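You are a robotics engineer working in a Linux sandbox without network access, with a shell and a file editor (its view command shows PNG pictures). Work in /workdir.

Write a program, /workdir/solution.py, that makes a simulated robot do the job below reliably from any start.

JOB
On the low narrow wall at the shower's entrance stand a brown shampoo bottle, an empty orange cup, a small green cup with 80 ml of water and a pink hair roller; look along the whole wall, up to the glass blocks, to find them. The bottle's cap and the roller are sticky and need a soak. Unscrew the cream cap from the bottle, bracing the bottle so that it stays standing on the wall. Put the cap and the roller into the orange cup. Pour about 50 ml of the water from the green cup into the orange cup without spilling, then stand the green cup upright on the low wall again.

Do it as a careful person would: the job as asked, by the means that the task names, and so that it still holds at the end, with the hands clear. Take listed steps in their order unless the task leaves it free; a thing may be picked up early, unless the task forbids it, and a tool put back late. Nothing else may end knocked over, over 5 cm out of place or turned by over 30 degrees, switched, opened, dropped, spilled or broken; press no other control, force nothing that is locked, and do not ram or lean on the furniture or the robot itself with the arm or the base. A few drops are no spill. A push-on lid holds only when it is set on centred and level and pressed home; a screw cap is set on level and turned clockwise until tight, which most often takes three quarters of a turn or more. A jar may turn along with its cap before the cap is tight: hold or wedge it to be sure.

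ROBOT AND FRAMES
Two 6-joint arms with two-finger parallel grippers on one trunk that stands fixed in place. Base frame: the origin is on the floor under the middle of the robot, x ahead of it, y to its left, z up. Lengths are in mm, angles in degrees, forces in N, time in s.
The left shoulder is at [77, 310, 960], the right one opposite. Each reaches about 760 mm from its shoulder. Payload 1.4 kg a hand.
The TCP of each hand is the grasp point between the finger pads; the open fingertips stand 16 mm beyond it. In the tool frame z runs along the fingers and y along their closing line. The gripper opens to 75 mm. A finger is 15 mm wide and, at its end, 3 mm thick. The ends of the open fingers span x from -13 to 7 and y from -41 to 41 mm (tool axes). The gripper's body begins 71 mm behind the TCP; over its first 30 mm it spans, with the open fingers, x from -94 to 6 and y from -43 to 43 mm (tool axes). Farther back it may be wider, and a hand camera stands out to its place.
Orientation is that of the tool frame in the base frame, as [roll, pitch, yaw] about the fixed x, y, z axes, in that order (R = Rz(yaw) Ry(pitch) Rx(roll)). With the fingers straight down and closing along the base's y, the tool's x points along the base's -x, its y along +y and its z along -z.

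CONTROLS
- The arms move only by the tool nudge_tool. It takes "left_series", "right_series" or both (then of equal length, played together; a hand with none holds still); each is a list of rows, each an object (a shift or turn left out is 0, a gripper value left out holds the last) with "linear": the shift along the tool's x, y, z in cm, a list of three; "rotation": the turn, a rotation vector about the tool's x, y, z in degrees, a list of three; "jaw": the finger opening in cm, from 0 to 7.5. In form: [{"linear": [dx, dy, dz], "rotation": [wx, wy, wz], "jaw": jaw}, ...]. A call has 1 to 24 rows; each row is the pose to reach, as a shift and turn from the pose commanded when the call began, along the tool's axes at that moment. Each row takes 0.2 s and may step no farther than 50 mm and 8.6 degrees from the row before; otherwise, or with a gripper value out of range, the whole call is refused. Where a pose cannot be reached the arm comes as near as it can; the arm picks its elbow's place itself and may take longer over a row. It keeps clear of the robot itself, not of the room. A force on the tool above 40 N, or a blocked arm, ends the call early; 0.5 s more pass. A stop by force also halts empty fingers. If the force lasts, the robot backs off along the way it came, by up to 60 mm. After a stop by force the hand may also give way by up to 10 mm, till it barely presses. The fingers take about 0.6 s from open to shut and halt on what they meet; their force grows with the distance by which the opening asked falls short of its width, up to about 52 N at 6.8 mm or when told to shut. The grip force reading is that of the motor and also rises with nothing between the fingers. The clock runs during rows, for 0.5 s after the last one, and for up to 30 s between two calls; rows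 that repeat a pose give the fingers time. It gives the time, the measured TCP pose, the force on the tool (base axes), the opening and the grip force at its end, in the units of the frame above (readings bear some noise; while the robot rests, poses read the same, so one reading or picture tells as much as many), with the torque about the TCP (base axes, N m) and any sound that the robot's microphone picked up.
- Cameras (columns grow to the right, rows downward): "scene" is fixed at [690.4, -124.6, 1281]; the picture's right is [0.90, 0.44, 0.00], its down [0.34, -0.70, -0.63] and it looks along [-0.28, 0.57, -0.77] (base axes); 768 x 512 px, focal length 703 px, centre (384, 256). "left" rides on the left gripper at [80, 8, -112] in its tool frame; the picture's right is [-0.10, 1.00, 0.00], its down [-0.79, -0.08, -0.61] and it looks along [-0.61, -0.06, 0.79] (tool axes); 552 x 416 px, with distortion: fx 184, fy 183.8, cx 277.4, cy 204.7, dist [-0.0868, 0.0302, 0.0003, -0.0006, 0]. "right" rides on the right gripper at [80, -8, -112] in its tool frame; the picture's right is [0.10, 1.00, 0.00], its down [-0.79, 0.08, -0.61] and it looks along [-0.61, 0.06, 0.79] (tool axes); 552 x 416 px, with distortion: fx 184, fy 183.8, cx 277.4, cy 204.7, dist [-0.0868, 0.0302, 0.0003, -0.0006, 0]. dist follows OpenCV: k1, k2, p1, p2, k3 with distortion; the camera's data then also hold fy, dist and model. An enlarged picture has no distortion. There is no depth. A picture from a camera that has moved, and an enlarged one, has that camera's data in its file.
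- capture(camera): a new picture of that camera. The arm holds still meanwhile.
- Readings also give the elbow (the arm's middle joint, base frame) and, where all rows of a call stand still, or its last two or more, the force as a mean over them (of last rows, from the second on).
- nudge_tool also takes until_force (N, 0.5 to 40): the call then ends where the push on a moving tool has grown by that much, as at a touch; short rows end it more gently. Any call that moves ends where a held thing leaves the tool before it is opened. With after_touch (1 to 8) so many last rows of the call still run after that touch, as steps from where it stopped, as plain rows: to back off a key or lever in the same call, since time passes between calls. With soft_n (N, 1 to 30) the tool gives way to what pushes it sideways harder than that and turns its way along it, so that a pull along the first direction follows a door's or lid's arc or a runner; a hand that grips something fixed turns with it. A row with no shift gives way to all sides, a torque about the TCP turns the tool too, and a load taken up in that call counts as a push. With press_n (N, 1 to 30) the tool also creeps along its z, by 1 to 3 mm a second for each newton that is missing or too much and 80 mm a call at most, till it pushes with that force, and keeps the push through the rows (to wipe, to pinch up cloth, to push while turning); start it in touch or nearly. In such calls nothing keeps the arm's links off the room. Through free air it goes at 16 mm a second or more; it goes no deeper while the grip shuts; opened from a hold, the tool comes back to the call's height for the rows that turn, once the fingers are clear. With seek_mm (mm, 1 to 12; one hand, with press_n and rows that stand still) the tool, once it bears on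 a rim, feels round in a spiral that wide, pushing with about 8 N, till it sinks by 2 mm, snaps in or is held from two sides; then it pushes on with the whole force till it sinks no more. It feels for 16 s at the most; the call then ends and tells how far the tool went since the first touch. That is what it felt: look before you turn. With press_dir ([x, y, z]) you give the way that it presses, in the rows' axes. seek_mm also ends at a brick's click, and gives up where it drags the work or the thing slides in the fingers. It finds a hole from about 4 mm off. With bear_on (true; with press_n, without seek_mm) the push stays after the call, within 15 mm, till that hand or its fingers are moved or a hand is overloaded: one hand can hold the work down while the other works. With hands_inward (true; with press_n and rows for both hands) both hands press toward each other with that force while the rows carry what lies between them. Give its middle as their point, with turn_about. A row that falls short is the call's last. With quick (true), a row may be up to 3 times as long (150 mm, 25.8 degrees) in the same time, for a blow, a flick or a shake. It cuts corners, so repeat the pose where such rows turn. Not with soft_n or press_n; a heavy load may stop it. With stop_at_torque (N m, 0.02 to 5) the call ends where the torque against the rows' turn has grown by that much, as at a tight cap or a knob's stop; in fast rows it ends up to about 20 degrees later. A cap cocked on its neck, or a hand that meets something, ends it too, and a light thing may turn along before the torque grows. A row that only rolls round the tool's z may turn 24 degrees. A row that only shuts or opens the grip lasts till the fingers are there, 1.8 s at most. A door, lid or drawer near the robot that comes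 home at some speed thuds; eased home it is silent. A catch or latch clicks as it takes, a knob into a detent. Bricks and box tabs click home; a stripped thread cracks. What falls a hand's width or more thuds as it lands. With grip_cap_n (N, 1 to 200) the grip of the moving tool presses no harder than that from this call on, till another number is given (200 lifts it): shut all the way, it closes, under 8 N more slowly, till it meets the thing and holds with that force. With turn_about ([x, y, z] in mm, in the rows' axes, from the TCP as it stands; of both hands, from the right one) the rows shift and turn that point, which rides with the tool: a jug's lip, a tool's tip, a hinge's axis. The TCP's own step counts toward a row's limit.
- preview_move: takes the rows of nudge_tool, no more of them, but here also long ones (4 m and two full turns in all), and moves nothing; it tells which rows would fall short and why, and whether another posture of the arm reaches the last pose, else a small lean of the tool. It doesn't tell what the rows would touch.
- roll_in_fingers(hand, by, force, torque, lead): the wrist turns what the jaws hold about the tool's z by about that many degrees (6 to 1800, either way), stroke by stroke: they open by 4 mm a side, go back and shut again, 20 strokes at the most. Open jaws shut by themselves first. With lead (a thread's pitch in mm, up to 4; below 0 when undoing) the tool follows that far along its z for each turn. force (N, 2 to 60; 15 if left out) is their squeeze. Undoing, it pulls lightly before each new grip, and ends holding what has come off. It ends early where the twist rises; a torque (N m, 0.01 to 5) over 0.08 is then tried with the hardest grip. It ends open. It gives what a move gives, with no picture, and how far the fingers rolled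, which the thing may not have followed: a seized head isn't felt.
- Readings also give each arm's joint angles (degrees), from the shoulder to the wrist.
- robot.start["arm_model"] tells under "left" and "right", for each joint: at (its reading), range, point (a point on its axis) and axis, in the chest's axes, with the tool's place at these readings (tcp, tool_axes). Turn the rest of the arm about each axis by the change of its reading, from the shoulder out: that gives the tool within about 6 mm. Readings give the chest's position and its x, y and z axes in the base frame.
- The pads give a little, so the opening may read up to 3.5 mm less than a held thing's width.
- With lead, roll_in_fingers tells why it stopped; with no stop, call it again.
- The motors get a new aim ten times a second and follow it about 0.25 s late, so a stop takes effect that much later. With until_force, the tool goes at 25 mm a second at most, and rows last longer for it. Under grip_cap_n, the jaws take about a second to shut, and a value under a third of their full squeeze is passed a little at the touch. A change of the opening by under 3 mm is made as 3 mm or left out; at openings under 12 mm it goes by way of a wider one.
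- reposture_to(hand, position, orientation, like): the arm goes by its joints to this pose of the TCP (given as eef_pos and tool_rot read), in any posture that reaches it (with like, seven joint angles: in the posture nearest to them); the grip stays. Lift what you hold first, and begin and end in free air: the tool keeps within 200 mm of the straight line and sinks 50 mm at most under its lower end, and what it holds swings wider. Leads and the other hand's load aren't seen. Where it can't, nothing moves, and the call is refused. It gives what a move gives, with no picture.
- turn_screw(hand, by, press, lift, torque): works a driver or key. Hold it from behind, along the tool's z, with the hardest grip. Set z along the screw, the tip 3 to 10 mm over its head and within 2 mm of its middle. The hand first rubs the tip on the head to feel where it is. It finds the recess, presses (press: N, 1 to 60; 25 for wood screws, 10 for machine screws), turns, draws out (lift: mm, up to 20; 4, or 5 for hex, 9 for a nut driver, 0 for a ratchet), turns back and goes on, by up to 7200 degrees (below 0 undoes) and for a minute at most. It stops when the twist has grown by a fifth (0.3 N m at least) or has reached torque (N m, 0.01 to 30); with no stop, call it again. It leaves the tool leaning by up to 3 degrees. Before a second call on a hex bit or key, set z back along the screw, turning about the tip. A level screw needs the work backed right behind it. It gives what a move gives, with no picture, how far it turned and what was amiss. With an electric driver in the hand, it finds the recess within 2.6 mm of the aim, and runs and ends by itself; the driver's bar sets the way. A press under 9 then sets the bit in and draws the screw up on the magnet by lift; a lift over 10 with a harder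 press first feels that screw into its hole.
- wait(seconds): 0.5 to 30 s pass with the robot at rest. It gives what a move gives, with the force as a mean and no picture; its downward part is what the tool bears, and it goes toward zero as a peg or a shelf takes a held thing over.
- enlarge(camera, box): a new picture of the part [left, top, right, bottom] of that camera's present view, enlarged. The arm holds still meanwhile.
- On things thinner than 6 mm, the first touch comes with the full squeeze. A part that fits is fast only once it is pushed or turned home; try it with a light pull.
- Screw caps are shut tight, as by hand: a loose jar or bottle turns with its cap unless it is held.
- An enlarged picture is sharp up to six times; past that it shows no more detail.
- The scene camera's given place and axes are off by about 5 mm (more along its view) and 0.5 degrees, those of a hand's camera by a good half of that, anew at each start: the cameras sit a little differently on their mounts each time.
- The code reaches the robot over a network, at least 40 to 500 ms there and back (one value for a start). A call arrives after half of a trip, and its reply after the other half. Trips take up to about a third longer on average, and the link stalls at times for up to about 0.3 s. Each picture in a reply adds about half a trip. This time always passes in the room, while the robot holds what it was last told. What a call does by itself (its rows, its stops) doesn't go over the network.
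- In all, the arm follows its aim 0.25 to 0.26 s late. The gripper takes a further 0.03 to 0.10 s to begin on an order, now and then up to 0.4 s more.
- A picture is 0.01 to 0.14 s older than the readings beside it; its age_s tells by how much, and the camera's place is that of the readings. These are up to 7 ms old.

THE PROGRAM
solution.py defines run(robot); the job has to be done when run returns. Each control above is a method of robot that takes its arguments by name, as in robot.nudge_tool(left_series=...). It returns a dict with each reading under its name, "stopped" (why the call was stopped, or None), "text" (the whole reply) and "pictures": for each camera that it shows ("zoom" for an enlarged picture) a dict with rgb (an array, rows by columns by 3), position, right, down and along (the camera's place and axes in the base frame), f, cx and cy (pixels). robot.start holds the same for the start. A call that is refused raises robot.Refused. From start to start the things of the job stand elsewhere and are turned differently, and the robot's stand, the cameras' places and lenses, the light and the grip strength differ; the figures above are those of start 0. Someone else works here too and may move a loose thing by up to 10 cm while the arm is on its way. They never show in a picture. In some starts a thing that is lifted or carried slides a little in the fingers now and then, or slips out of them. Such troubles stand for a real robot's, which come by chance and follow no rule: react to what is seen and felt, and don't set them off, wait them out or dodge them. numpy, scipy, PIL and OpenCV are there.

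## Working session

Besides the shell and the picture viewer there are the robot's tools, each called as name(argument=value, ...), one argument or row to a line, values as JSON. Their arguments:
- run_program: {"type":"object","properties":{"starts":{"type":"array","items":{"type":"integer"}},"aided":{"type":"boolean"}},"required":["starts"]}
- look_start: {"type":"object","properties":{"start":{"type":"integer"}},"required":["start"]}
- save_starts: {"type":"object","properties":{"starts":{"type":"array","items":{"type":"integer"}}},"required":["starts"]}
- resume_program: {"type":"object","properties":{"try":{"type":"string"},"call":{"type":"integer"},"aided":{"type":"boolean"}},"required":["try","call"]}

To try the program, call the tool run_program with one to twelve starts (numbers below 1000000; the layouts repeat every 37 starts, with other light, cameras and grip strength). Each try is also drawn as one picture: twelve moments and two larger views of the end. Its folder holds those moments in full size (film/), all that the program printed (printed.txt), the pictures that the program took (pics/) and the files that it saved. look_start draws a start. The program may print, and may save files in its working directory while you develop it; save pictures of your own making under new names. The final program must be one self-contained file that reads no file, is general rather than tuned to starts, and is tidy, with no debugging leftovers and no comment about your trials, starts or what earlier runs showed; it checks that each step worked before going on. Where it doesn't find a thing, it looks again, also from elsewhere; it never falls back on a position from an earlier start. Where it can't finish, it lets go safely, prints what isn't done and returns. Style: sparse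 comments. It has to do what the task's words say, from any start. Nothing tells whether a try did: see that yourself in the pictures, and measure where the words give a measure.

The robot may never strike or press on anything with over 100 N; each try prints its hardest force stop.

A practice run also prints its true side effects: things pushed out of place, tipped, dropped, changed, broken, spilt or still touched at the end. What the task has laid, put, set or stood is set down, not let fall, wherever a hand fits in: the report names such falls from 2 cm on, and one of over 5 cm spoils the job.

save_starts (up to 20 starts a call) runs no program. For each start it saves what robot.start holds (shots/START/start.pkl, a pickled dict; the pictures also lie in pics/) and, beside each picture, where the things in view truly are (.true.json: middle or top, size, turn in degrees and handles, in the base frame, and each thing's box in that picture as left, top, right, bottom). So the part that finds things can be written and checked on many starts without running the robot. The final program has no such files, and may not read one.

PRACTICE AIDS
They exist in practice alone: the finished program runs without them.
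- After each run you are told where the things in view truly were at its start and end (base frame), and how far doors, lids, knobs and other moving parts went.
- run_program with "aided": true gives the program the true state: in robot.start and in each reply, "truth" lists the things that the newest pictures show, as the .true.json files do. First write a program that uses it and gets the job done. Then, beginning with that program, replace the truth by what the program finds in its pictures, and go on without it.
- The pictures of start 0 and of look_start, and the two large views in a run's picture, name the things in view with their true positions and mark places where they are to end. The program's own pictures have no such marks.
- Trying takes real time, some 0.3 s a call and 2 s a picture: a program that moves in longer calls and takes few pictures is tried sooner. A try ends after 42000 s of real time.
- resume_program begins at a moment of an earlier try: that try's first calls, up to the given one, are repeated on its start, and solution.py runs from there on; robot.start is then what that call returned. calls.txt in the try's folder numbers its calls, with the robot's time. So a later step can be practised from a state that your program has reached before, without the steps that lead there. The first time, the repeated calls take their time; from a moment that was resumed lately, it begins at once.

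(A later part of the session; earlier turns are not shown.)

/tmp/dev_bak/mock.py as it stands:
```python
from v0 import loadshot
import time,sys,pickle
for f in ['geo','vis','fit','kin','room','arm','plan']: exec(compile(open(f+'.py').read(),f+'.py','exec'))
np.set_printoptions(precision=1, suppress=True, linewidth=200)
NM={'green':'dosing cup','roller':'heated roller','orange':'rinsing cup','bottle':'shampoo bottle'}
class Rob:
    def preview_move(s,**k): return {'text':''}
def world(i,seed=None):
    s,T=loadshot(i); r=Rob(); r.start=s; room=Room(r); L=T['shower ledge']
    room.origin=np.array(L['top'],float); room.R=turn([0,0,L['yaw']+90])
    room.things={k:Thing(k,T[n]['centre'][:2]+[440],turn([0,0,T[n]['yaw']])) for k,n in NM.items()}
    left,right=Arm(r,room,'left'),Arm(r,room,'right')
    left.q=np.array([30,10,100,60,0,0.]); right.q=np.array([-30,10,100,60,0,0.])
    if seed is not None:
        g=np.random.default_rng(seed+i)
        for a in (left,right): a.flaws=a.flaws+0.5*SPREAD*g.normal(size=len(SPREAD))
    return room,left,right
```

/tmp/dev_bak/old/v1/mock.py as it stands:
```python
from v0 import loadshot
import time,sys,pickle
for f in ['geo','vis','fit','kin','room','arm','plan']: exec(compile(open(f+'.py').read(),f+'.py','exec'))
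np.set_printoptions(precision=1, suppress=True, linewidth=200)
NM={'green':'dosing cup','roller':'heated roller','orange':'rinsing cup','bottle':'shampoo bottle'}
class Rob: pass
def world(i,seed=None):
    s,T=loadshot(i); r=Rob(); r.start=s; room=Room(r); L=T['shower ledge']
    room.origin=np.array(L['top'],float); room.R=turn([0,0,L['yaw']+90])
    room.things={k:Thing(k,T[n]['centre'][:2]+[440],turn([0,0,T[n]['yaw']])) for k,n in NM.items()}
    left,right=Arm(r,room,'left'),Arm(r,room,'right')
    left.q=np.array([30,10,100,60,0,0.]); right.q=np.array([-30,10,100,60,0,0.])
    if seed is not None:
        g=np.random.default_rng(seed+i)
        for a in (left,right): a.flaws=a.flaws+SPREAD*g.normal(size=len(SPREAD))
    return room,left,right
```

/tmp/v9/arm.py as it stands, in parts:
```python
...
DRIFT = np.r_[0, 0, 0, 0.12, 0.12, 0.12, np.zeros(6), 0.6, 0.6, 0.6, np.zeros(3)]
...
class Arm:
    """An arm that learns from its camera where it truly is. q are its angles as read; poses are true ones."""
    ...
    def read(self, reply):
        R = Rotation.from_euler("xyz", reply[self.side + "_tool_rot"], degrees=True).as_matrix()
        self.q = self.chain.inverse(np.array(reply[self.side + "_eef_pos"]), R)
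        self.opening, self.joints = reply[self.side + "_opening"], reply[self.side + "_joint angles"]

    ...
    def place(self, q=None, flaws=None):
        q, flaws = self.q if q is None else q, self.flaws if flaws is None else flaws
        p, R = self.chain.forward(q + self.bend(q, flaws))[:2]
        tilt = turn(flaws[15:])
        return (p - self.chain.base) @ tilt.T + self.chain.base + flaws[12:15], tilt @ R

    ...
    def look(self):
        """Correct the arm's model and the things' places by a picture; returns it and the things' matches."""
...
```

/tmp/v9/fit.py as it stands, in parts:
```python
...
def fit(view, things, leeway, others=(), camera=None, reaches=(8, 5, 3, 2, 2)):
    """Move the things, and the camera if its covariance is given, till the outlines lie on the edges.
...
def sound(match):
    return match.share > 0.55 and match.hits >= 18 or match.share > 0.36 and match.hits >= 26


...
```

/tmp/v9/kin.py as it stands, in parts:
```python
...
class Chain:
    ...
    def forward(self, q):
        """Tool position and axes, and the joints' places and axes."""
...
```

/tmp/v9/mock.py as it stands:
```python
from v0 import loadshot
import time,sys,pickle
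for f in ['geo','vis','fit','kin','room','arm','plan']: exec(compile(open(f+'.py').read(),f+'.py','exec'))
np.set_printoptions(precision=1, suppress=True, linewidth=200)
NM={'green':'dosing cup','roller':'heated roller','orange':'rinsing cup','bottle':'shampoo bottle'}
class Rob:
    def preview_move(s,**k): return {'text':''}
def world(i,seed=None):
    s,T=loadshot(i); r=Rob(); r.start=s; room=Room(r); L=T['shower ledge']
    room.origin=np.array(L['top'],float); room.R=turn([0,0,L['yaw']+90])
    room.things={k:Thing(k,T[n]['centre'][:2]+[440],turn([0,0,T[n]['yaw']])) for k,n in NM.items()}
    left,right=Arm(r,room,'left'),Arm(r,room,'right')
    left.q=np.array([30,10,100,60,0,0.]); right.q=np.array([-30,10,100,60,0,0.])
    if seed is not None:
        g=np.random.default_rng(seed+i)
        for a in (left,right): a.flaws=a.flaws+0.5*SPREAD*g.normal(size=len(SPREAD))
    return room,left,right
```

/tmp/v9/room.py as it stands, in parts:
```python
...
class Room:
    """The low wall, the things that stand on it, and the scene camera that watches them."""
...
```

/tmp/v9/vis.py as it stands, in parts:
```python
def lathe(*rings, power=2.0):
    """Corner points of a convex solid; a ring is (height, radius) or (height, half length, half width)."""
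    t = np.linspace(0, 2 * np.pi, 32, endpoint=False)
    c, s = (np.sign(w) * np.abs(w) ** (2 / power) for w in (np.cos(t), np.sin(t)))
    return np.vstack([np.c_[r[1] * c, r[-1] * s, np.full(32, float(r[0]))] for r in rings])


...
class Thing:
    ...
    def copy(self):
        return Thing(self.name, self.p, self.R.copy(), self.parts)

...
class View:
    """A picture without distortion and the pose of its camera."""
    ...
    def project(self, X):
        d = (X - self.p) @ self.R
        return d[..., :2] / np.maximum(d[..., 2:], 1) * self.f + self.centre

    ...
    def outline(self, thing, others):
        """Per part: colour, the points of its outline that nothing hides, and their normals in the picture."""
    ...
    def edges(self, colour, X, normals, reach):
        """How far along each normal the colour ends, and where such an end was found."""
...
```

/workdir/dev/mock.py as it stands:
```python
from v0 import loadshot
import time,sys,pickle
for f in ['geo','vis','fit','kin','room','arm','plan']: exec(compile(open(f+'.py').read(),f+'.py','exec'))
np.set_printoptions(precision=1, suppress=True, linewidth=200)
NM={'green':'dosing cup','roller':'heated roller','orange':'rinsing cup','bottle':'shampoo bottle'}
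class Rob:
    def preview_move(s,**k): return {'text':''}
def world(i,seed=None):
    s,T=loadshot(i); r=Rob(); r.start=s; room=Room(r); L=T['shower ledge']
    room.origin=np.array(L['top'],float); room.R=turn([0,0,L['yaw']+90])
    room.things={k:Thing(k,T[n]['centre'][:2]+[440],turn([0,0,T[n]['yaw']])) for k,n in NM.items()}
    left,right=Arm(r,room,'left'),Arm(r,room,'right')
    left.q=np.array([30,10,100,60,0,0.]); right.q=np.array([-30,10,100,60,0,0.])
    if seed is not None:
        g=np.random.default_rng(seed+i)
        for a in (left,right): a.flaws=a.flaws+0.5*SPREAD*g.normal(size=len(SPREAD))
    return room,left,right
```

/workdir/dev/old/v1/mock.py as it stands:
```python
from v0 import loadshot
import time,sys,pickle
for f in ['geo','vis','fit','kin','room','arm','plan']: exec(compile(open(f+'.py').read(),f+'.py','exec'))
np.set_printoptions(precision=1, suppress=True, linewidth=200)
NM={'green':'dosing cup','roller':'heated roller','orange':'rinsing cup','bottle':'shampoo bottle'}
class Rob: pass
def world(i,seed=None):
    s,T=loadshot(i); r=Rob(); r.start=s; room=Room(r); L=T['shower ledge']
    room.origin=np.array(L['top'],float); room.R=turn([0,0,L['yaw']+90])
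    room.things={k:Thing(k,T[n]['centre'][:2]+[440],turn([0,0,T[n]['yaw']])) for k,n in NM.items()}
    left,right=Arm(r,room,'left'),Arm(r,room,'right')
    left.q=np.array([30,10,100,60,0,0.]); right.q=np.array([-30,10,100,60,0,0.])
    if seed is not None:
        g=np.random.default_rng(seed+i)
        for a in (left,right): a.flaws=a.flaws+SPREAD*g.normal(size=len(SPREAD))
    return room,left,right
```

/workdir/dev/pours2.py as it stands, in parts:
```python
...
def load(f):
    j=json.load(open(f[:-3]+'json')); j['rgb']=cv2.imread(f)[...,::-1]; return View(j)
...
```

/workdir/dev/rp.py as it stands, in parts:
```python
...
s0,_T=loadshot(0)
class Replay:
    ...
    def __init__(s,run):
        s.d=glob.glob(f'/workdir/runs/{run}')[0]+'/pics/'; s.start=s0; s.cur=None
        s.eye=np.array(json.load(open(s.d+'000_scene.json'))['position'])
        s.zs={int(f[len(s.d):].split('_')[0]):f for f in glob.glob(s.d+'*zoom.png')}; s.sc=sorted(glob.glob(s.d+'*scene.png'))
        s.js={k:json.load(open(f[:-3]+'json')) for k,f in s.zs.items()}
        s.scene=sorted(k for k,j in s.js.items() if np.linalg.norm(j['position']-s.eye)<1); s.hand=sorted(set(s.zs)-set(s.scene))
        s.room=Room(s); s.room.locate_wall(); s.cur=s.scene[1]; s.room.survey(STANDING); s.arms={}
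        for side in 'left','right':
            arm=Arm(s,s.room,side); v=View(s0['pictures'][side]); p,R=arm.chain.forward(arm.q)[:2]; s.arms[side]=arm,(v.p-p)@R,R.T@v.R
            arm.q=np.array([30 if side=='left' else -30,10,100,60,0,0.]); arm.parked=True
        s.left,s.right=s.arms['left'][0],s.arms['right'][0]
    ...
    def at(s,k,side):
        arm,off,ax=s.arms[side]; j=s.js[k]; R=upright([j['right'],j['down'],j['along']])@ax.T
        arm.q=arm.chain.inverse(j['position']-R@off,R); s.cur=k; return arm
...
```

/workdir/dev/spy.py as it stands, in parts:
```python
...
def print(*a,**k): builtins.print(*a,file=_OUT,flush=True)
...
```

```bash
cd /workdir/dev; cat > t_cap5.py <<'EOF'
from rp import *
C={**pickle.load(open('cap0.pkl','rb')),**pickle.load(open('cap1.pkl','rb'))}
if len(sys.argv)>2: exec(open(sys.argv[2]).read())
TOP=[("cream",lathe((183.4,15.5),(185.4,14)))]
def draw(view,thing,others):
    S=4; im=cv2.resize(cv2.convertScaleAbs(view.raw[...,::-1],alpha=1.2),None,fx=S,fy=S,interpolation=cv2.INTER_CUBIC)
    for colour,X,n in view.outline(thing,others):
        off,found=view.edges(colour,X,n,2); q=view.project(X)
        for a,b,f in zip(q,q+n*off[:,None],found):
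            cv2.circle(im,((a+.5)*S).round().astype(int).tolist(),1,(0,200,0) if f else (0,0,255),-1)
    return im[160*S:225*S,247*S:307*S].copy()
class Quick(Replay):
    def __init__(s,run):
        s.d=f'/workdir/runs/{run}/pics/'; s.start=s0; c=C[run]
        s.zs={k:f'{s.d}{k:03d}_zoom.png' for k in c['ks']+[c['hold']]}; s.js={k:json.load(open(f[:-3]+'json')) for k,f in s.zs.items()}
        s.room=Room(s); s.room.origin,s.room.R=c['origin'],c['R']; s.room.things={n:Thing(n,*x) for n,x in c['things'].items()}; s.arms={}
        for side in 'left','right':
            arm=Arm(s,s.room,side); v=View(s0['pictures'][side]); p,R=arm.chain.forward(arm.q)[:2]; s.arms[side]=arm,(v.p-p)@R,R.T@v.R
            vars(arm).update({k:np.array(v) for k,v in c['arms'][side].items()})
ims=[]; res=[]
for name,c in sorted(C.items()):
    r=Quick(name); room=r.room; h=r.at(c['hold'],c['h']); h.opening=39; line=''
    for i,k in enumerate(c['ks']):
        arm=r.at(k,c['t']); arm.opening=44 if i<4 else 42; before=arm.place()[0]-room.things['bottle'].p
        if i==0: arm.doubt=arm.doubt+np.diag(DRIFT**2)*8
        view,m=arm.look(); p,R=arm.place(); b=room.things['bottle']
        top=Thing('bottle',b.p,parts=TOP); fit(view,[top],[[8,8,0,0,0,0]],reaches=(8,5,3,2,2,1.5)); d=(top.p-b.p)@R
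        dz=p[2]-arm.chain.forward(arm.q)[0][2]
        line+=f' |{dz:4.1f} {d[0]:4.1f} {m["bottle"].hits:2d}{" " if sound(m["bottle"]) else "!"}'
        res.append((i,np.linalg.norm(p-b.p-before),np.linalg.norm(d),sound(m['bottle']),dz))
        if i==3: ims.append(draw(view,b,room.things.values())); cv2.putText(ims[-1],name[9:],(3,15),0,0.5,(0,255,255))
    print(f'{name[9:]:>3}',line)
res=np.array(res,float)
for i in range(5):
    a=res[np.minimum(res[:,0],4)==i]; print(i,'jump rms %.2f max %.1f'%(np.sqrt((a[:,1]**2).mean()),a[:,1].max()),'left rms %.2f max %.1f'%(np.sqrt((a[:,2]**2).mean()),a[:,2].max()),'sound %.2f'%a[:,3].mean(),'dz %.1f +- %.1f'%(a[:,4].mean(),a[:,4].std()))
ims+=[0*ims[0]]*(-len(ims)%8); cv2.imwrite(sys.argv[1],np.vstack([np.hstack(ims[i:i+8]) for i in range(0,len(ims),8)]))
EOF
export OMP_NUM_THREADS=1; time python3 t_cap5.py /tmp/a.png
```

```text
102  | 7.1  0.4 39  | 8.4  0.4 42  | 8.2  0.2 42  | 8.3 -0.2 30  | 8.3 -0.6 25  | 8.3 -0.6 28  | 8.4 -1.1 29  | 8.3 -1.5 27  | 8.3 -1.5 26  | 6.8 -0.8 27  | 6.2 -0.6 28  | 6.2 -0.3 28  | 6.0  0.1 32 
107  |-3.4  0.3 38  |-3.4  0.1 43  |-3.0  0.2 43  |-3.7  0.2 32  |-3.3  0.9 22! |-3.5  1.1 22! |-3.5  1.1 19! |-3.4  0.9 23! |-3.4  0.8 24!
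 74  |-1.0  0.9 38  |-1.3  0.2 39  |-1.2  0.3 38  |-0.6  0.8 27  |-0.4  0.1 27  |-0.5 -0.2 28  |-1.1  0.0 28 
 86  | 3.0  0.3 45  | 2.7  0.1 50  | 3.1  0.1 52  | 3.8  0.1 42  | 3.8  0.1 40  | 3.7  0.1 36  | 2.9  0.0 36 
 88  | 0.8  0.1 43  |-0.2  0.1 47  | 0.1  1.0 37  |-0.1  0.2 31  | 1.6  1.8 23  | 3.8  1.3 22  | 4.8 -0.2 26 
 90  | 1.0  0.2 41  | 0.6  0.3 39  | 0.2  0.3 40  | 0.1  1.9 19  |-0.1 -0.4 21  |-0.2 -0.6 21  |-0.1 -1.1 26 
 91  | 2.9  0.0 44  | 3.2  0.1 46  | 3.8  0.0 46  | 3.7 -0.0 35  | 3.4  0.0 33  | 2.9  0.0 39 
 92  | 4.7  0.4 33  | 4.1  0.0 40  | 4.2  0.0 40  | 4.3 -0.1 35  | 4.0  0.6 22! | 3.5  0.7 26  | 3.3  0.5 28 
 94  |-0.3  0.1 35  |-0.9  0.2 36  |-0.3  0.0 39  |-0.4  0.2 37  |-0.2  0.0 39  |-0.6 -0.6 40  |-0.6  0.3 38 
205  |-1.1  0.1 37  |-0.8 -0.0 39  |-0.4  0.1 43  | 0.4  0.0 34  | 0.0  0.1 31  |-0.4  0.0 40  |-0.6 -0.0 38 
227  | 1.5  0.5 38  | 0.8  0.2 46  | 1.4  0.0 44  | 1.8  0.1 33  | 1.3  0.0 30  | 0.8  0.2 31  | 0.4  0.1 31 
231  | 5.0  0.1 44  | 4.3  0.1 51  | 3.6  0.2 45  | 3.5  0.4 32  | 4.8  0.1 33  | 7.4 -0.1 24  | 7.9  0.2 30  | 7.8 -0.1 28 
236  | 4.7  0.6 36  | 4.0  0.4 43  | 4.0  0.2 33  | 3.9 -0.8 26  | 3.9  0.5 22  | 3.9 -0.6 24  | 4.0 -1.0 21 
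244  | 5.8  0.6 45  | 5.6  0.2 43  | 5.2  0.2 46  | 5.7  0.1 32  | 5.8 -0.5 30  | 5.1  0.1 31  | 4.5 -0.6 28 
251  | 4.9  0.2 45  | 4.0  0.2 41  | 3.9  0.1 37  | 4.3 -0.2 30  | 4.4  2.1 23! | 4.4  0.6 25  | 4.4 -0.1 24!
255  |-2.6  0.1 46  |-2.7  0.0 49  |-3.0  0.2 48  |-3.3  0.2 34  |-3.6  0.1 32  |-5.1  0.3 30 
256  | 3.4  0.3 42  | 3.5  0.3 56  | 3.2  0.1 52  | 3.6  0.0 40  | 3.3 -0.0 44  | 3.1  0.1 39  | 2.5  0.0 41 
259  | 0.2  0.5 21! | 1.3  0.2 45  | 2.1  0.2 42  | 2.3  0.1 42  | 2.3  0.0 34  | 1.6 -0.1 33 
262  | 2.6 -0.4 38  | 1.8 -0.0 55  | 2.6  0.3 46  | 3.1  0.2 37  | 2.9 -0.2 33  | 2.7 -0.1 36  | 2.0 -0.2 37 
265  | 2.0  0.3 33  | 2.3  0.6 40  | 2.4  0.2 33  | 2.6  0.2 19! | 2.6  0.1 16! | 2.6 -0.4 17! |11.9 -0.6 20! |14.2  0.6 22!
267  | 4.5  0.6 43  | 4.0  0.1 43  | 4.2  0.0 44  | 4.9  0.1 43  | 4.7 -0.0 43  | 3.9 -0.0 44 
270  | 3.1  0.0 53  | 2.9  0.0 51  | 3.3  0.4 50  | 3.9  0.1 41  | 3.9  0.1 35  | 3.9 -0.1 43  | 3.9  0.1 38 
278  | 4.8  0.8 37  | 4.3  0.2 43  | 4.8  0.0 33  | 4.7 -0.4 20  | 4.8 -0.7 22  | 4.8 -0.9 21  | 4.7 -1.6 24  | 4.7 -1.6 24 
287  | 6.4  0.5 41  | 6.7  0.3 45  | 8.0  0.2 46  | 8.2  0.1 38  | 8.1  0.0 32  | 7.6 -0.1 32 
290  | 4.2  0.1 52  | 4.7  0.3 54  | 4.9  0.6 46  | 4.7  0.2 38  | 6.1  0.0 24  | 7.1  0.2 30  | 8.0  0.3 28 
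295  | 6.1 -0.0 47  | 5.4  0.1 47  | 5.8  0.5 44  | 6.7  0.1 37  | 6.5  0.9 29  | 6.2  0.2 32  | 6.1 -0.1 28  | 5.6 -0.2 28 
276  | 2.8  0.2 49  | 2.7  0.2 52  | 3.4  0.1 57  | 3.4  0.1 44  | 3.1  0.0 37  | 2.5 -0.1 39 
282  |-0.9  0.1 50  |-1.0  0.3 50  | 0.5  0.6 50  | 1.9  0.0 36  | 2.6  2.1 27  | 1.2  1.2 29 
301  | 2.3  0.2 48  | 2.0  0.2 49  | 2.8  0.3 42  | 2.9  0.2 37  | 2.7  0.2 36  | 2.0  0.2 35  | 1.4 -0.0 35 
302  | 3.3  0.2 34  | 3.6 -0.1 36  | 3.4  0.3 35  |12.1 -0.2 16! |12.1 -0.9 20! |12.1 -1.5 17!
303  | 4.6  0.8 34  | 3.1  0.1 46  | 1.8  0.0 51  | 2.8 -0.0 39  | 2.9  0.0 31  | 2.9  0.0 31  | 2.4  0.1 36 
304  | 2.4  0.2 47  | 2.6  0.2 52  | 3.3  0.2 55  | 4.1  0.1 52  | 4.3  0.1 44  | 4.2  0.1 48 
305  | 4.8  0.2 54  | 5.0  0.3 49  | 4.8  0.7 51  | 5.4  0.4 36  | 5.5  0.3 31  | 5.7  0.5 33  | 5.7  0.3 32 
306  | 4.0  0.7 44  | 3.7  0.8 39  | 3.5  0.1 45  | 3.8  0.2 33  | 3.8  0.2 36  | 3.4  0.1 36  | 2.9  0.1 39 
307  | 3.9  0.6 42  | 3.9  0.4 43  | 6.4  0.6 37  | 6.4  0.4 35  | 6.4  0.9 20  | 6.3  0.1 23  | 4.9  0.3 28 
308  | 4.7  0.6 48  | 4.5  0.3 47  | 3.6  0.1 52  | 4.1  0.0 33  | 4.4 -0.0 34  | 4.2  0.1 35  | 4.0  0.1 39 
310  | 5.6  1.0 38  | 7.0  0.9 34  | 6.9  0.4 29  | 7.0 -0.1 21! | 3.9  0.3 20  | 3.8  0.1 16! | 3.9 -1.4 14!
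0 jump rms 4.46 max 7.4 left rms 1.20 max 6.6 sound 0.97 dz 2.9 +- 2.5
1 jump rms 1.50 max 4.2 left rms 0.41 max 1.1 sound 1.00 dz 2.8 +- 2.6
2 jump rms 1.44 max 3.1 left rms 0.41 max 1.0 sound 1.00 dz 3.0 +- 2.6
3 jump rms 1.96 max 9.2 left rms 0.58 max 2.0 sound 0.92 dz 3.5 +- 3.0
4 jump rms 1.39 max 10.2 left rms 1.12 max 3.4 sound 0.86 dz 3.7 +- 3.4
real	1m33.041s
user	1m32.378s
sys	0m0.544s
```

View /tmp/a.png

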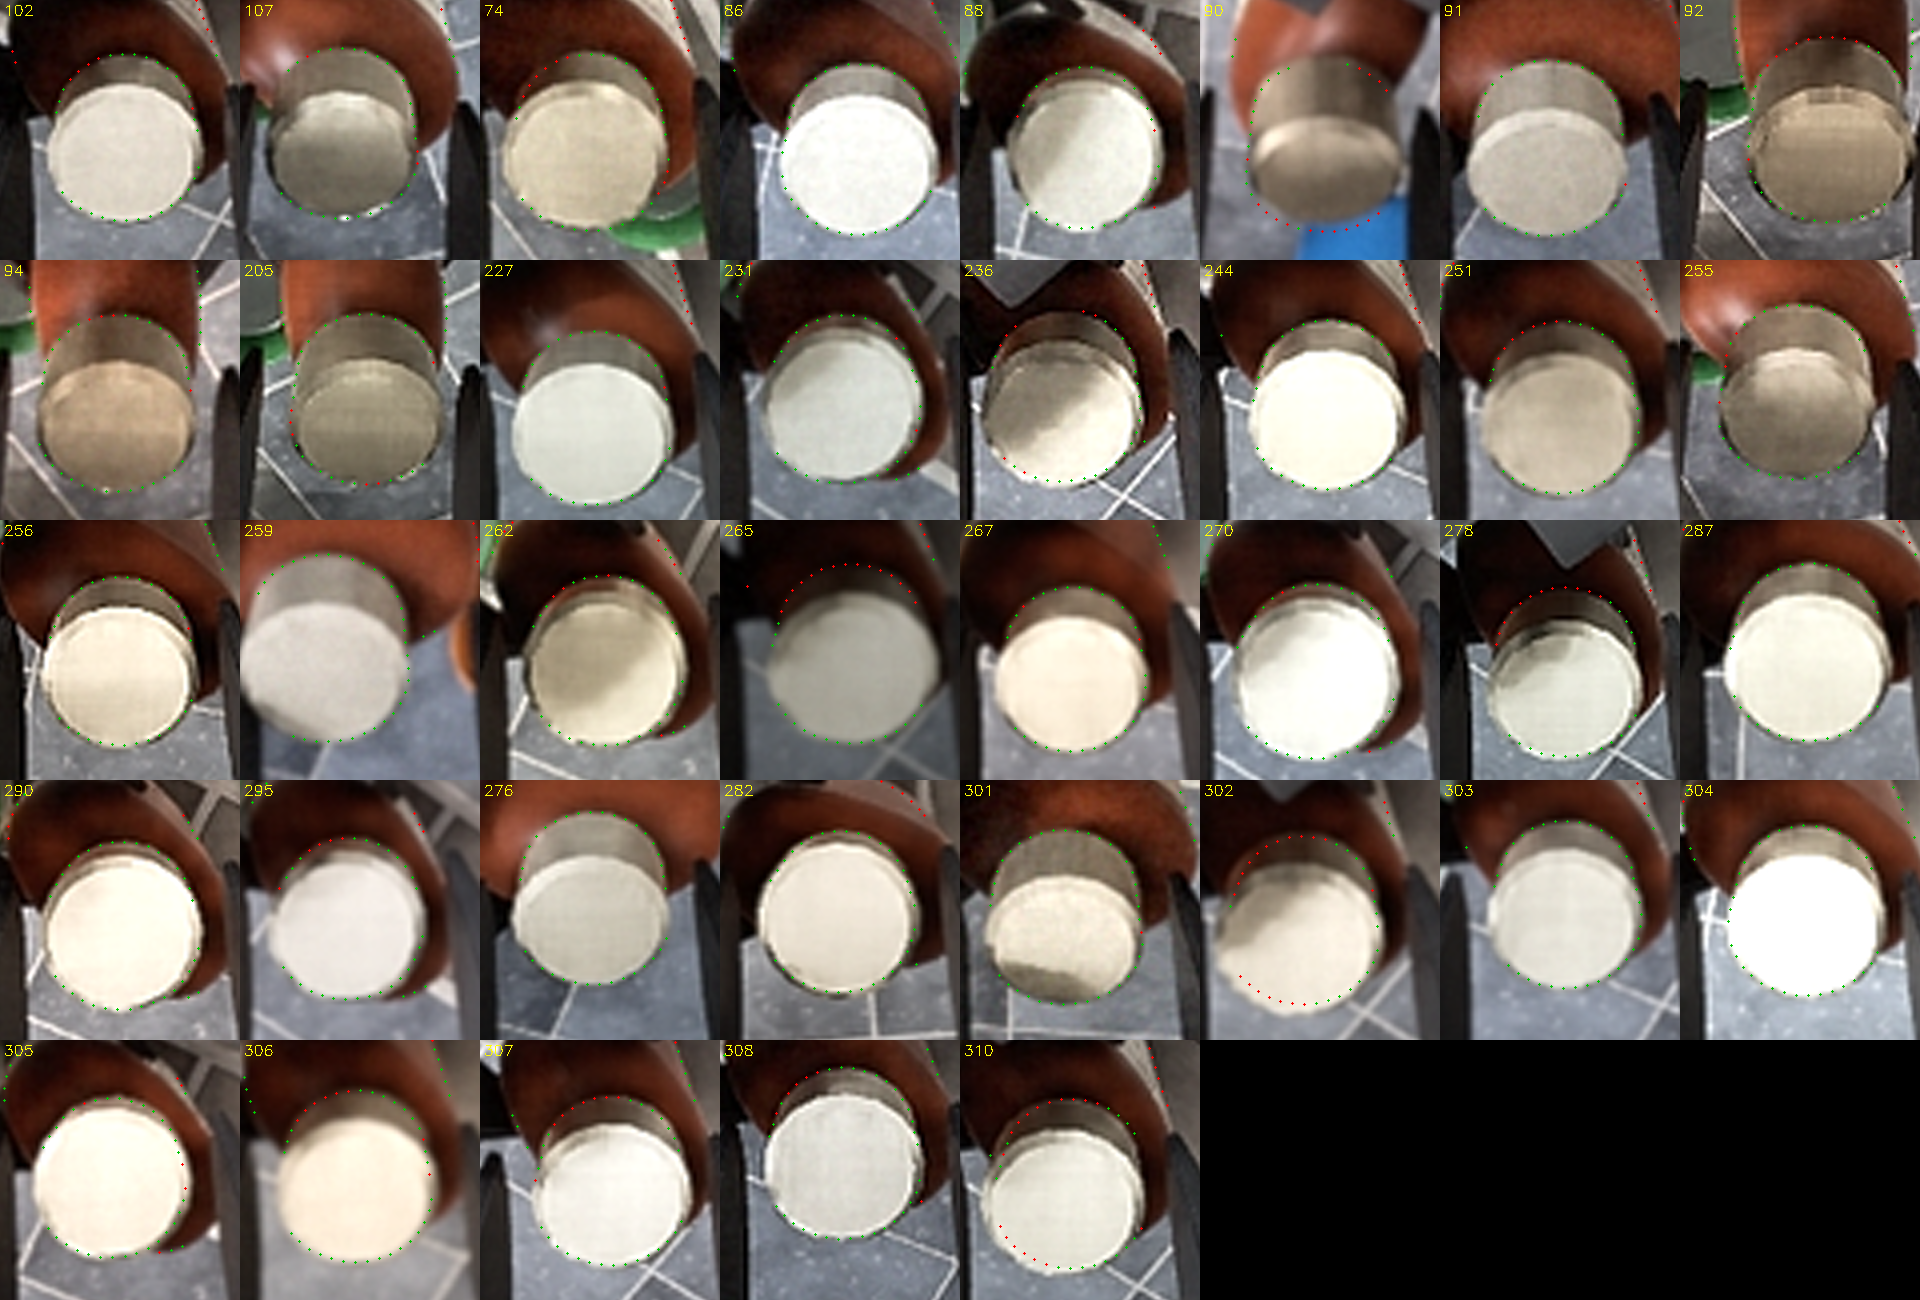

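```bash
cd /workdir/dev; cat > xa.py <<'EOF'
_outline=View.outline
DISC=[("cream",lathe((183.4,15.5),(185.4,14)))]
def outline(self,thing,others):
    if thing.name=='bottle' and len(thing.parts)==2 and self.p[2]>thing.p[2]+240:
        thing=Thing(thing.name,thing.p,thing.R,thing.parts+DISC)
    return _outline(self,thing,others)
View.outline=outline
EOF
cat > xb.py <<'EOF'
_outline=View.outline
DISC=[("cream",lathe((183.4,15.5),(185.4,14)))]
def outline(self,thing,others):
    if thing.name=='bottle' and len(thing.parts)==2 and self.p[2]>thing.p[2]+240:
        found=_outline(self,thing,others)
        return [f for f in found if f[0]!='cream']+_outline(self,Thing(thing.name,thing.p,thing.R,DISC),others)
    return _outline(self,thing,others)
View.outline=outline
EOF
export OMP_NUM_THREADS=1; python3 t_cap5.py /tmp/a.png xa.py > /tmp/ra.txt & python3 t_cap5.py /tmp/b.png xb.py > /tmp/rb.txt; wait; cut -c1-130 /tmp/ra.txt; echo; cut -c1-130 /tmp/rb.txt
```

```text
102  | 5.4  0.1 65  | 6.4  0.1 74  | 6.9  0.0 77  | 7.6 -0.0 58  | 7.7  0.0 49  | 7.6  0.0 54  | 7.4  0.0 60  | 7.1  0.0 54  | 7.1
107  |-3.8  0.1 64  |-4.0  0.0 69  |-3.2  0.1 71  |-3.8  0.1 55  |-2.8  0.2 45  |-3.0  0.0 39  |-3.2  0.1 36  |-3.2 -0.0 44  |-3.7
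 74  |-2.1  0.5 59  |-2.2  0.1 69  |-1.8  0.1 69  |-1.4  0.1 57  |-0.9  0.0 58  |-1.1  0.0 57  |-1.7  0.0 57 
 86  | 2.5  0.2 70  | 2.3  0.1 79  | 2.9  0.0 85  | 3.8  0.0 73  | 3.9  0.0 66  | 3.6  0.1 63  | 2.7  0.0 63 
 88  | 0.8  0.1 66  |-1.4  0.3 73  |-0.4  0.6 64  |-0.6  0.1 53  | 1.7  1.8 26  | 2.9  1.2 32  | 4.5  0.1 42 
 90  | 0.9  0.1 65  | 0.5  0.1 62  | 0.1  0.1 62  | 0.1  0.0 37  |-0.1  0.1 36  |-0.2  0.2 34  |-0.0 -0.0 42 
 91  | 3.0  0.1 68  | 3.2 -0.0 74  | 4.0  0.0 79  | 3.8 -0.0 66  | 3.3 -0.0 58  | 2.7  0.0 66 
 92  | 4.8  0.1 60  | 4.0 -0.0 64  | 4.3  0.1 65  | 4.4 -0.0 60  | 3.8  0.2 41  | 3.4  0.0 49  | 3.1  0.0 53 
 94  |-0.7  0.0 59  |-1.3  0.1 61  |-0.7 -0.0 63  |-0.9  0.0 64  |-0.7  0.0 60  |-1.2 -0.4 53  |-1.4  0.2 57 
205  |-1.1  0.1 63  |-1.0 -0.0 64  |-0.5 -0.0 68  | 0.5 -0.1 55  | 0.1 -0.1 58  |-0.6 -0.0 62  |-1.0  0.0 65 
227  |-0.3  0.1 69  |-0.5  0.1 76  | 0.9  0.0 75  | 1.6  0.0 62  | 0.9  0.0 57  | 0.3  0.1 58  |-0.1  0.0 57 
231  | 4.7  0.2 66  | 3.4  0.0 80  | 2.9  0.1 78  | 4.3  0.1 69  | 4.8  0.1 54  | 8.1  0.2 41  | 6.0  0.2 50  | 4.2  0.1 57 
236  | 4.6  0.4 56  | 3.2  0.1 68  | 5.5  0.2 53  | 3.5 -0.0 57  | 3.3  0.0 49  | 2.5 -0.0 53  | 2.0  0.0 53 
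244  | 4.4  0.2 72  | 4.2  0.1 73  | 4.3  0.1 79  | 5.2  0.1 62  | 5.6  0.0 59  | 4.9  0.1 60  | 4.1  0.0 55 
251  | 4.9  0.2 67  | 3.1  0.1 65  | 3.8  0.0 72  | 4.5 -0.1 60  | 4.1 -0.0 50  | 3.9 -0.0 54  | 3.3 -0.0 51 
255  |-2.4  0.0 73  |-3.1 -0.0 76  |-3.3  0.0 77  |-3.2  0.1 60  |-3.8  0.0 57  |-5.7  0.0 58 
256  | 2.3  0.1 71  | 2.8  0.2 85  | 2.8  0.1 82  | 3.5  0.0 69  | 3.4 -0.0 71  | 3.1  0.0 63  | 2.5 -0.0 65 
259  | 0.1  0.2 62  | 1.2  0.1 76  | 2.0  0.0 66  | 2.2  0.0 71  | 2.1 -0.0 53  | 1.2 -0.0 56 
262  | 2.9 -0.3 58  | 1.0 -0.0 83  | 2.5  0.2 78  | 3.0  0.2 67  | 2.9 -0.1 58  | 2.8  0.0 61  | 1.9 -0.1 62 
265  | 2.2  0.4 54  | 0.4  0.2 69  | 1.0  0.0 63  | 2.2 -0.0 50  | 1.8 -0.0 47  | 1.1  0.0 47  | 0.6 -0.0 49  | 0.3 -0.0 53 
267  | 3.2  0.4 64  | 2.8  0.0 73  | 3.5  0.1 81  | 4.8  0.0 72  | 4.6 -0.0 67  | 3.7 -0.0 70 
270  | 2.3  0.0 81  | 2.0  0.0 86  | 2.3  0.2 83  | 2.2 -0.0 72  | 2.8  0.1 62  | 3.3 -0.1 71  | 3.3  0.0 69 
278  | 3.9  0.6 61  | 3.6  0.0 71  | 3.9 -0.0 66  | 4.4 -0.1 46  | 4.5 -0.0 46  | 4.4  0.0 48  | 3.8 -0.0 49  | 3.2  0.1 47 
287  | 5.6  0.2 67  | 6.2  0.2 75  | 7.8  0.1 79  | 8.3  0.1 67  | 8.2  0.0 58  | 7.6 -0.1 60 
290  | 3.7  0.0 83  | 4.2  0.2 85  | 3.9  0.3 79  | 4.2  0.1 72  | 4.9  0.1 59  | 4.7  0.1 60  | 4.2  0.1 56 
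295  | 5.4 -0.0 74  | 4.6  0.1 76  | 4.5  0.1 76  | 6.0  0.1 62  | 6.0 -0.0 61  | 4.9  0.0 61  | 4.5  0.0 62  | 4.2  0.1 61 
276  | 2.7  0.1 76  | 2.8  0.1 82  | 3.7  0.1 86  | 3.8  0.0 75  | 3.3  0.0 62  | 2.5 -0.1 64 
282  |-2.3  0.1 77  |-2.7  0.1 79  |-0.8  0.2 82  | 0.6  0.1 66  | 0.1  0.1 54  |-0.8  0.1 54 
301  | 1.8  0.2 75  | 1.4  0.1 78  | 2.8  0.1 72  | 2.9  0.0 65  | 2.6  0.1 63  | 1.6  0.1 64  | 1.0 -0.1 62 
302  | 3.8  0.1 55  | 5.7 -0.3 57  | 2.5  0.1 68  | 2.3  0.0 49  | 2.0 -0.0 50  | 1.9  0.0 50 
303  | 2.2  0.2 60  | 1.3  0.0 76  | 1.0 -0.0 83  | 2.7 -0.0 69  | 2.9  0.0 58  | 2.9  0.0 59  | 2.3  0.0 66 
304  | 1.8  0.1 72  | 2.1  0.1 82  | 3.2  0.1 88  | 3.9  0.0 81  | 4.3  0.1 72  | 4.0  0.0 77 
305  | 4.0  0.1 86  | 3.4  0.2 77  | 3.2  0.4 81  | 3.8  0.2 65  | 4.4  0.1 57  | 4.1  0.1 59  | 4.1  0.1 59 
306  | 1.8  0.2 70  | 0.7  0.2 68  | 2.0  0.0 75  | 2.6  0.0 64  | 2.8 -0.0 64  | 2.7  0.0 61  | 2.2  0.0 65 
307  | 2.6  0.1 70  | 2.3  0.1 74  | 2.2  0.1 71  | 3.2 -0.1 61  | 3.0  0.1 45  | 2.7  0.0 55  | 2.3  0.0 60 
308  | 3.1  0.1 82  | 2.8  0.1 79  | 2.7  0.1 88  | 3.8  0.0 64  | 4.3  0.0 61  | 4.1  0.0 64  | 3.8  0.1 64 
310  | 1.1  0.1 70  | 1.2  0.1 68  | 0.8  0.0 75  | 1.8 -0.0 52  | 1.6 -0.0 52  | 1.0 -0.0 46  | 0.6 -0.0 51 
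0 jump rms 4.78 max 8.9 left rms 0.28 max 0.6 sound 1.00 dz 2.2 +- 2.4
1 jump rms 1.56 max 2.9 left rms 0.19 max 0.5 sound 1.00 dz 1.8 +- 2.5
2 jump rms 1.55 max 3.1 left rms 0.19 max 0.7 sound 1.00 dz 2.3 +- 2.4
3 jump rms 1.55 max 2.6 left rms 0.24 max 0.9 sound 1.00 dz 2.7 +- 2.5
4 jump rms 1.26 max 3.6 left rms 0.34 max 2.5 sound 1.00 dz 2.6 +- 2.7

102  | 5.3 -0.0 38  | 6.0  0.1 44  | 6.0  0.0 42  | 6.9 -0.2 30  | 7.1 -0.6 28  | 7.1 -0.5 30  | 7.1  0.0 32  | 6.9 -0.4 26  | 7.0
107  |-3.9  0.0 38  |-4.1  0.0 41  |-3.5 -0.0 38  |-3.9 -0.1 31  |-3.5  0.6 26  |-3.7  0.7 27  |-3.6  0.8 19! |-3.6  0.5 26  |-4.2
 74  |-2.9  0.1 38  |-3.0  0.1 42  |-2.6 -0.0 38  |-2.0  0.4 30  |-1.5 -0.4 30  |-1.4  0.0 31  |-1.8  0.1 29 
 86  | 1.9  0.0 43  | 1.6 -0.0 49  | 2.1  0.1 48  | 2.8 -0.0 38  | 2.8  0.0 36  | 2.8  0.0 35  | 2.8 -0.0 33 
 88  | 0.6  0.1 43  |-0.5  0.3 48  |-1.0  0.1 40  |-1.5 -1.1 25  |-1.7  1.3 16! |-2.2  0.8 22  |-2.4  0.3 30 
 90  | 0.8  0.1 39  | 0.4  0.1 38  |-0.0 -0.0 36  |-0.0  1.6 22  |-0.3 -0.7 19  |-0.4 -0.9 20  |-0.1 -1.4 23 
 91  | 2.6 -0.0 40  | 3.0 -0.1 44  | 3.6 -0.0 43  | 3.6 -0.0 33  | 3.3 -0.7 30  | 2.9  0.0 35 
 92  | 4.4  0.1 37  | 4.1 -0.1 39  | 4.4  0.1 38  | 4.5  0.0 39  | 4.2  0.7 26  | 3.7  0.8 28  | 3.7  0.6 29 
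 94  |-0.1  0.0 34  |-0.7 -0.0 34  |-0.2 -0.0 38  |-0.2  0.0 37  | 0.1  0.1 34  |-0.0 -0.4 33  |-0.3  0.8 29 
205  |-1.0  0.1 36  |-0.8 -0.1 37  |-0.3 -0.0 37  | 0.4  1.5 27  | 0.2 -0.0 34  |-0.2 -0.0 35  |-0.4  0.1 32 
227  |-0.8 -0.0 43  |-1.2  0.0 44  | 0.1  0.0 43  | 0.9  0.0 31  | 0.6 -0.1 29  | 0.1 -0.1 30  |-0.2 -0.5 29 
231  | 5.1  0.1 45  | 4.2  0.1 49  | 2.9  0.0 43  | 3.3  0.2 38  | 3.6  0.1 35  | 3.5 -0.0 29  | 3.3  0.0 37  | 2.7 -0.1 35 
236  | 3.8  0.4 34  | 4.4  0.2 40  | 4.1  0.1 33  | 3.1 -0.0 31  | 2.9  1.0 28  | 2.4  0.1 30  | 2.1 -0.1 28 
244  | 4.0  0.1 46  | 3.8  0.0 45  | 3.6  0.1 42  | 4.6 -0.4 29  | 4.8 -0.9 30  | 4.3 -0.8 27  | 3.7 -1.2 27 
251  | 5.3  0.4 36  | 4.0  0.1 36  | 4.0  0.0 41  | 4.5 -0.0 34  | 4.3  1.9 28  | 4.1 -0.1 31  | 3.6 -0.5 30 
255  |-2.8 -0.0 42  |-3.4 -0.0 44  |-3.9 -0.1 45  |-3.7  0.0 34  |-4.0 -1.5 28  |-5.5 -0.9 28 
256  | 1.9  0.0 49  | 2.2  0.1 55  | 2.3  0.0 45  | 3.1  0.0 35  | 3.0 -0.0 41  | 2.8 -0.0 36  | 2.6 -0.0 35 
259  |-0.2  0.2 32  | 0.6 -0.0 42  | 1.4 -0.0 37  | 2.0 -0.0 35  | 2.2 -1.3 29  | 1.7 -1.4 30 
262  | 2.6 -0.3 39  | 1.6 -0.0 50  | 2.1  0.1 50  | 2.1  0.2 32  | 2.4 -0.1 33  | 2.4  0.0 34  | 1.9 -0.1 34 
265  | 1.7  0.0 34  |-0.1  0.0 42  | 0.1  0.0 36  | 1.6 -0.1 33  | 1.5 -0.0 28  | 1.1 -0.0 31  | 0.7 -0.5 30  | 0.4 -0.0 32 
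267  | 2.7  0.0 40  | 2.3 -0.1 47  | 2.8 -0.0 46  | 4.0 -0.0 42  | 4.1 -0.0 39  | 3.7 -0.1 41 
270  | 2.8 -0.0 54  | 2.7  0.0 52  | 2.2 -0.0 50  | 1.9 -0.0 37  | 2.4  0.0 36  | 2.6 -0.0 38  | 2.6  0.0 36 
278  | 3.4  0.1 43  | 3.1 -0.0 43  | 3.5  0.1 40  | 3.9 -0.3 29  | 4.0 -0.4 26  | 3.9 -0.6 23  | 3.5 -0.9 26  | 3.2 -0.5 28 
287  | 4.9 -0.1 41  | 5.4  0.2 47  | 6.7  0.1 42  | 7.6  0.0 33  | 7.6 -0.3 30  | 7.6 -1.5 29 
290  | 4.2  0.1 53  | 4.6  0.2 54  | 3.6  0.0 47  | 3.7  0.0 41  | 4.1  0.0 32  | 4.1 -0.0 34  | 3.9  0.3 30 
295  | 6.4 -0.0 48  | 5.5  0.0 46  | 4.8 -0.1 44  | 5.7  0.1 34  | 5.5 -0.1 35  | 4.5 -0.1 36  | 4.3 -0.0 34  | 3.7 -0.1 35 
276  | 2.6  0.0 46  | 2.5  0.0 48  | 3.1  0.0 50  | 3.1  0.0 38  | 3.0 -0.0 36  | 2.5 -0.1 34 
282  |-1.0  0.1 50  |-1.3  0.2 52  |-0.6  0.1 49  | 0.4  0.0 34  |-0.1  1.8 26  |-0.5  1.0 25 
301  | 1.6  0.2 43  | 1.1  0.0 43  | 2.1  0.1 40  | 2.0 -0.1 31  | 2.0  0.1 31  | 1.4 -0.0 34  | 1.0 -0.1 32 
302  | 3.8  0.1 34  | 5.5 -0.2 32  | 2.6  0.0 41  | 2.4  0.7 30  | 2.3  0.2 27  | 2.3  0.3 29 
303  | 1.9  0.0 39  | 1.4 -0.0 44  | 1.0 -0.1 46  | 2.0 -0.0 34  | 2.1  0.0 31  | 2.2 -0.1 31  | 1.8 -0.0 32 
304  | 1.2 -0.0 44  | 1.4  0.0 51  | 2.3  0.1 51  | 3.0 -0.0 47  | 3.3 -0.0 41  | 3.3 -0.0 41 
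305  | 4.7  0.1 54  | 4.7  0.3 49  | 3.3  0.1 48  | 3.3  0.1 36  | 3.4 -0.0 31  | 3.4  0.0 32  | 3.4 -0.0 31 
306  | 2.1  0.0 49  | 0.9  0.0 45  | 1.6  0.0 44  | 2.1 -0.0 37  | 2.5  0.0 38  | 2.5  0.0 35  | 2.1  0.0 38 
307  | 2.0  0.1 48  | 1.9  0.1 49  | 1.5  0.0 43  | 2.5 -0.1 36  | 2.6  0.3 27  | 2.4 -0.3 30  | 2.2  0.0 33 
308  | 2.6  0.0 54  | 2.3  0.0 50  | 2.2 -0.0 51  | 3.2  0.0 35  | 3.7 -0.0 33  | 3.6  0.0 36  | 3.4 -0.0 36 
310  | 0.6  0.1 45  | 0.6  0.0 39  | 0.5 -0.0 41  | 1.6 -0.0 30  | 1.7 -0.5 29  | 1.3 -0.5 29  | 1.0 -1.5 27 
0 jump rms 4.80 max 8.4 left rms 0.29 max 1.0 sound 1.00 dz 2.0 +- 2.4
1 jump rms 1.43 max 2.7 left rms 0.20 max 0.5 sound 1.00 dz 1.8 +- 2.5
2 jump rms 1.40 max 3.0 left rms 0.13 max 0.2 sound 1.00 dz 1.8 +- 2.3
3 jump rms 1.30 max 2.5 left rms 0.58 max 2.2 sound 1.00 dz 2.3 +- 2.4
4 jump rms 0.79 max 2.4 left rms 1.00 max 2.9 sound 0.98 dz 2.2 +- 2.6
```

```bash
cd /workdir/dev; cat t_all.py; cat t_find.py; ls ../shots | tr '\n' ' '; cat mk.sh; cat ed.py
```

```text
from mock import *
import os
G=lambda g:f'{g.arm.side[0]}{g.grip.width}h{g.grip.height}/{g.heading:.0f}/{g.pitch:.0f}'
def show(room,s):
    t=room.things[s.goal.name]
    print(f' {t.name[0]}{room.along(t):.0f}>{room.along(s.goal):.0f} {G(s.grasp)}'+(f' LIFT' if s.lift>6 else '')+f' m{s.mark:.0f}',end=';')
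    room.things[t.name]=t.moved(s.goal.p,s.yaw)
def back(k):
    if astray(room.things[k],homes[k]):
        for s in plan_return(room,homes,k): show(room,s)
for i in (map(int,sys.argv[1:]) if sys.argv[1:] else range(37)):
    room,L,Rr=world(i,int(os.environ.get('SEED',0))); room.roller_top=np.r_[10*aim(i*77.0,0)[:2,2],0]; homes={k:room.things[k] for k in('bottle','orange')}; t0=time.time()
    print(i,end='')
    try:
        shifts,holder,stance=plan_opening(room,homes,4)
        for s in shifts: show(room,s)
        if holder is None:
            print(' RETREAT',end=''); shifts,holder,stance=plan_opening(room,homes,0.3)
            for s in shifts: show(room,s)
        print(' BRACE',holder.side[0],*np.round(stance[:3]).astype(int),'!'*len(plan_opening(room,homes,0.3)[0]),end='')
        b=room.things['bottle']; b.parts=b.parts[:1]; room.cap_tight=False; turner=L if holder is Rr else Rr
        with supposing(turner,held=Thing("cap",[0,0,21.4],aim(0,90).T),opening=30):
            if not plan_dip(turner,2,(0,-10,10,-20,-30)): print(' NODIP',end='')
        back('bottle')
        shifts,g=plan_access(room,homes,'roller',lambda least:plan_drop(room,'roller',23,least))
        for s in shifts: show(room,s)
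        print(' ROL',G(g),end=''); del room.things['roller']
        shifts,(g,*r)=plan_access(room,homes,'green',lambda least:plan_pour(room,69,least))
        for s in shifts: show(room,s)
        print(" POUR",G(g),*map(int,r),"lean %.1f"%leaning_back(room.roller_top,aim(sum(r),0)[:,2]),end=""); back('orange'); back('bottle'); print(' ASTRAY'*any(astray(room.things[k],homes[k]) for k in homes),end='')
        print(f' {time.time()-t0:.0f}s',flush=True)
    except Trouble as e: print(' TROUBLE',e,f'{time.time()-t0:.1f}s',flush=True)
from v0 import loadshot
import time,sys
for f in ['geo','vis','fit']: exec(open(f+'.py').read())
np.set_printoptions(precision=1, suppress=True, linewidth=200)
NM={'green':'dosing cup','roller':'heated roller','orange':'rinsing cup','bottle':'shampoo bottle'}
for i in range(40):
    s,T=loadshot(i); t=time.time(); v=View(s['pictures']['scene'])
    v.align(turn([0,0,T['shower ledge']['yaw']]),(1,.6,.4,.3))
    spots=grid(np.arange(200,780,6),np.arange(-400,650,6),[440]); F=[]; out=''; E=[]
    for k,n in NM.items():
        th=find(v,Thing(k,[0,0,0]),spots,F)
        if th is None: out+=f' {k} MISSING'; continue
        F.append(th); E.append(th.p[:2]-T[n]['centre'][:2])
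        if k=='bottle': out+=f" yaw {wrap(bearing(th.R[:,0])-T[n]['yaw'],180):.0f}"
    m=fit(v,F,[standing(t_,10) for t_ in F],reaches=(2,))
    E=np.array(E); print(i,np.median(E,0),f'spread {np.abs(E-np.median(E,0)).max():.1f}',[f'{a:.2f}/{b}' for a,b in m],out,f'{time.time()-t:.1f}s')
0 1 10 1000 1001 1002 1003 1004 1005 1006 1007 1008 1009 1010 1011 1012 1013 1014 1015 1016 1017 1018 1019 1020 1021 1022 1023 1024 1025 1026 1027 1028 1029 1030 1031 1032 1033 1034 1035 1036 1037 1038 1039 1040 1041 1042 1043 1044 1045 1046 1047 1048 1049 1050 1051 1052 1053 1054 1055 1056 1057 1058 1059 1060 1061 1062 1063 1064 1065 1066 1067 1068 1069 1070 1071 1072 1073 1074 1075 1076 1077 11 12 13 14 15 16 17 18 19 2 20 21 22 23 24 25 26 27 28 29 3 30 31 32 33 34 35 36 37 38 39 4 46 5 52 6 7 8 9 #!/bin/bash
cd /workdir/dev
python3 - geo.py vis.py fit.py kin.py room.py arm.py plan.py job.py "$@" <<'P'
import sys
open('../solution.py','w').write('\n\n\n'.join(open(f).read().strip('\n') for f in sys.argv[1:])+'\n')
P
python3 -m py_compile ../solution.py
class Ed:
    def __init__(s,f): s.f=f; s.s=open(f).read()
    def rep(s,a,b,n=1):
        assert s.s.count(a)==n,(s.s.count(a),a); s.s=s.s.replace(a,b); return s
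    def cut(s,a,b,new):
        i=s.s.index(a); j=s.s.index(b,i) if b else len(s.s); s.s=s.s[:i]+new+s.s[j:]; return s
    def __enter__(s): return s
    def __exit__(s,t,*a):
        if t is None: open(s.f,'w').write(s.s)
```

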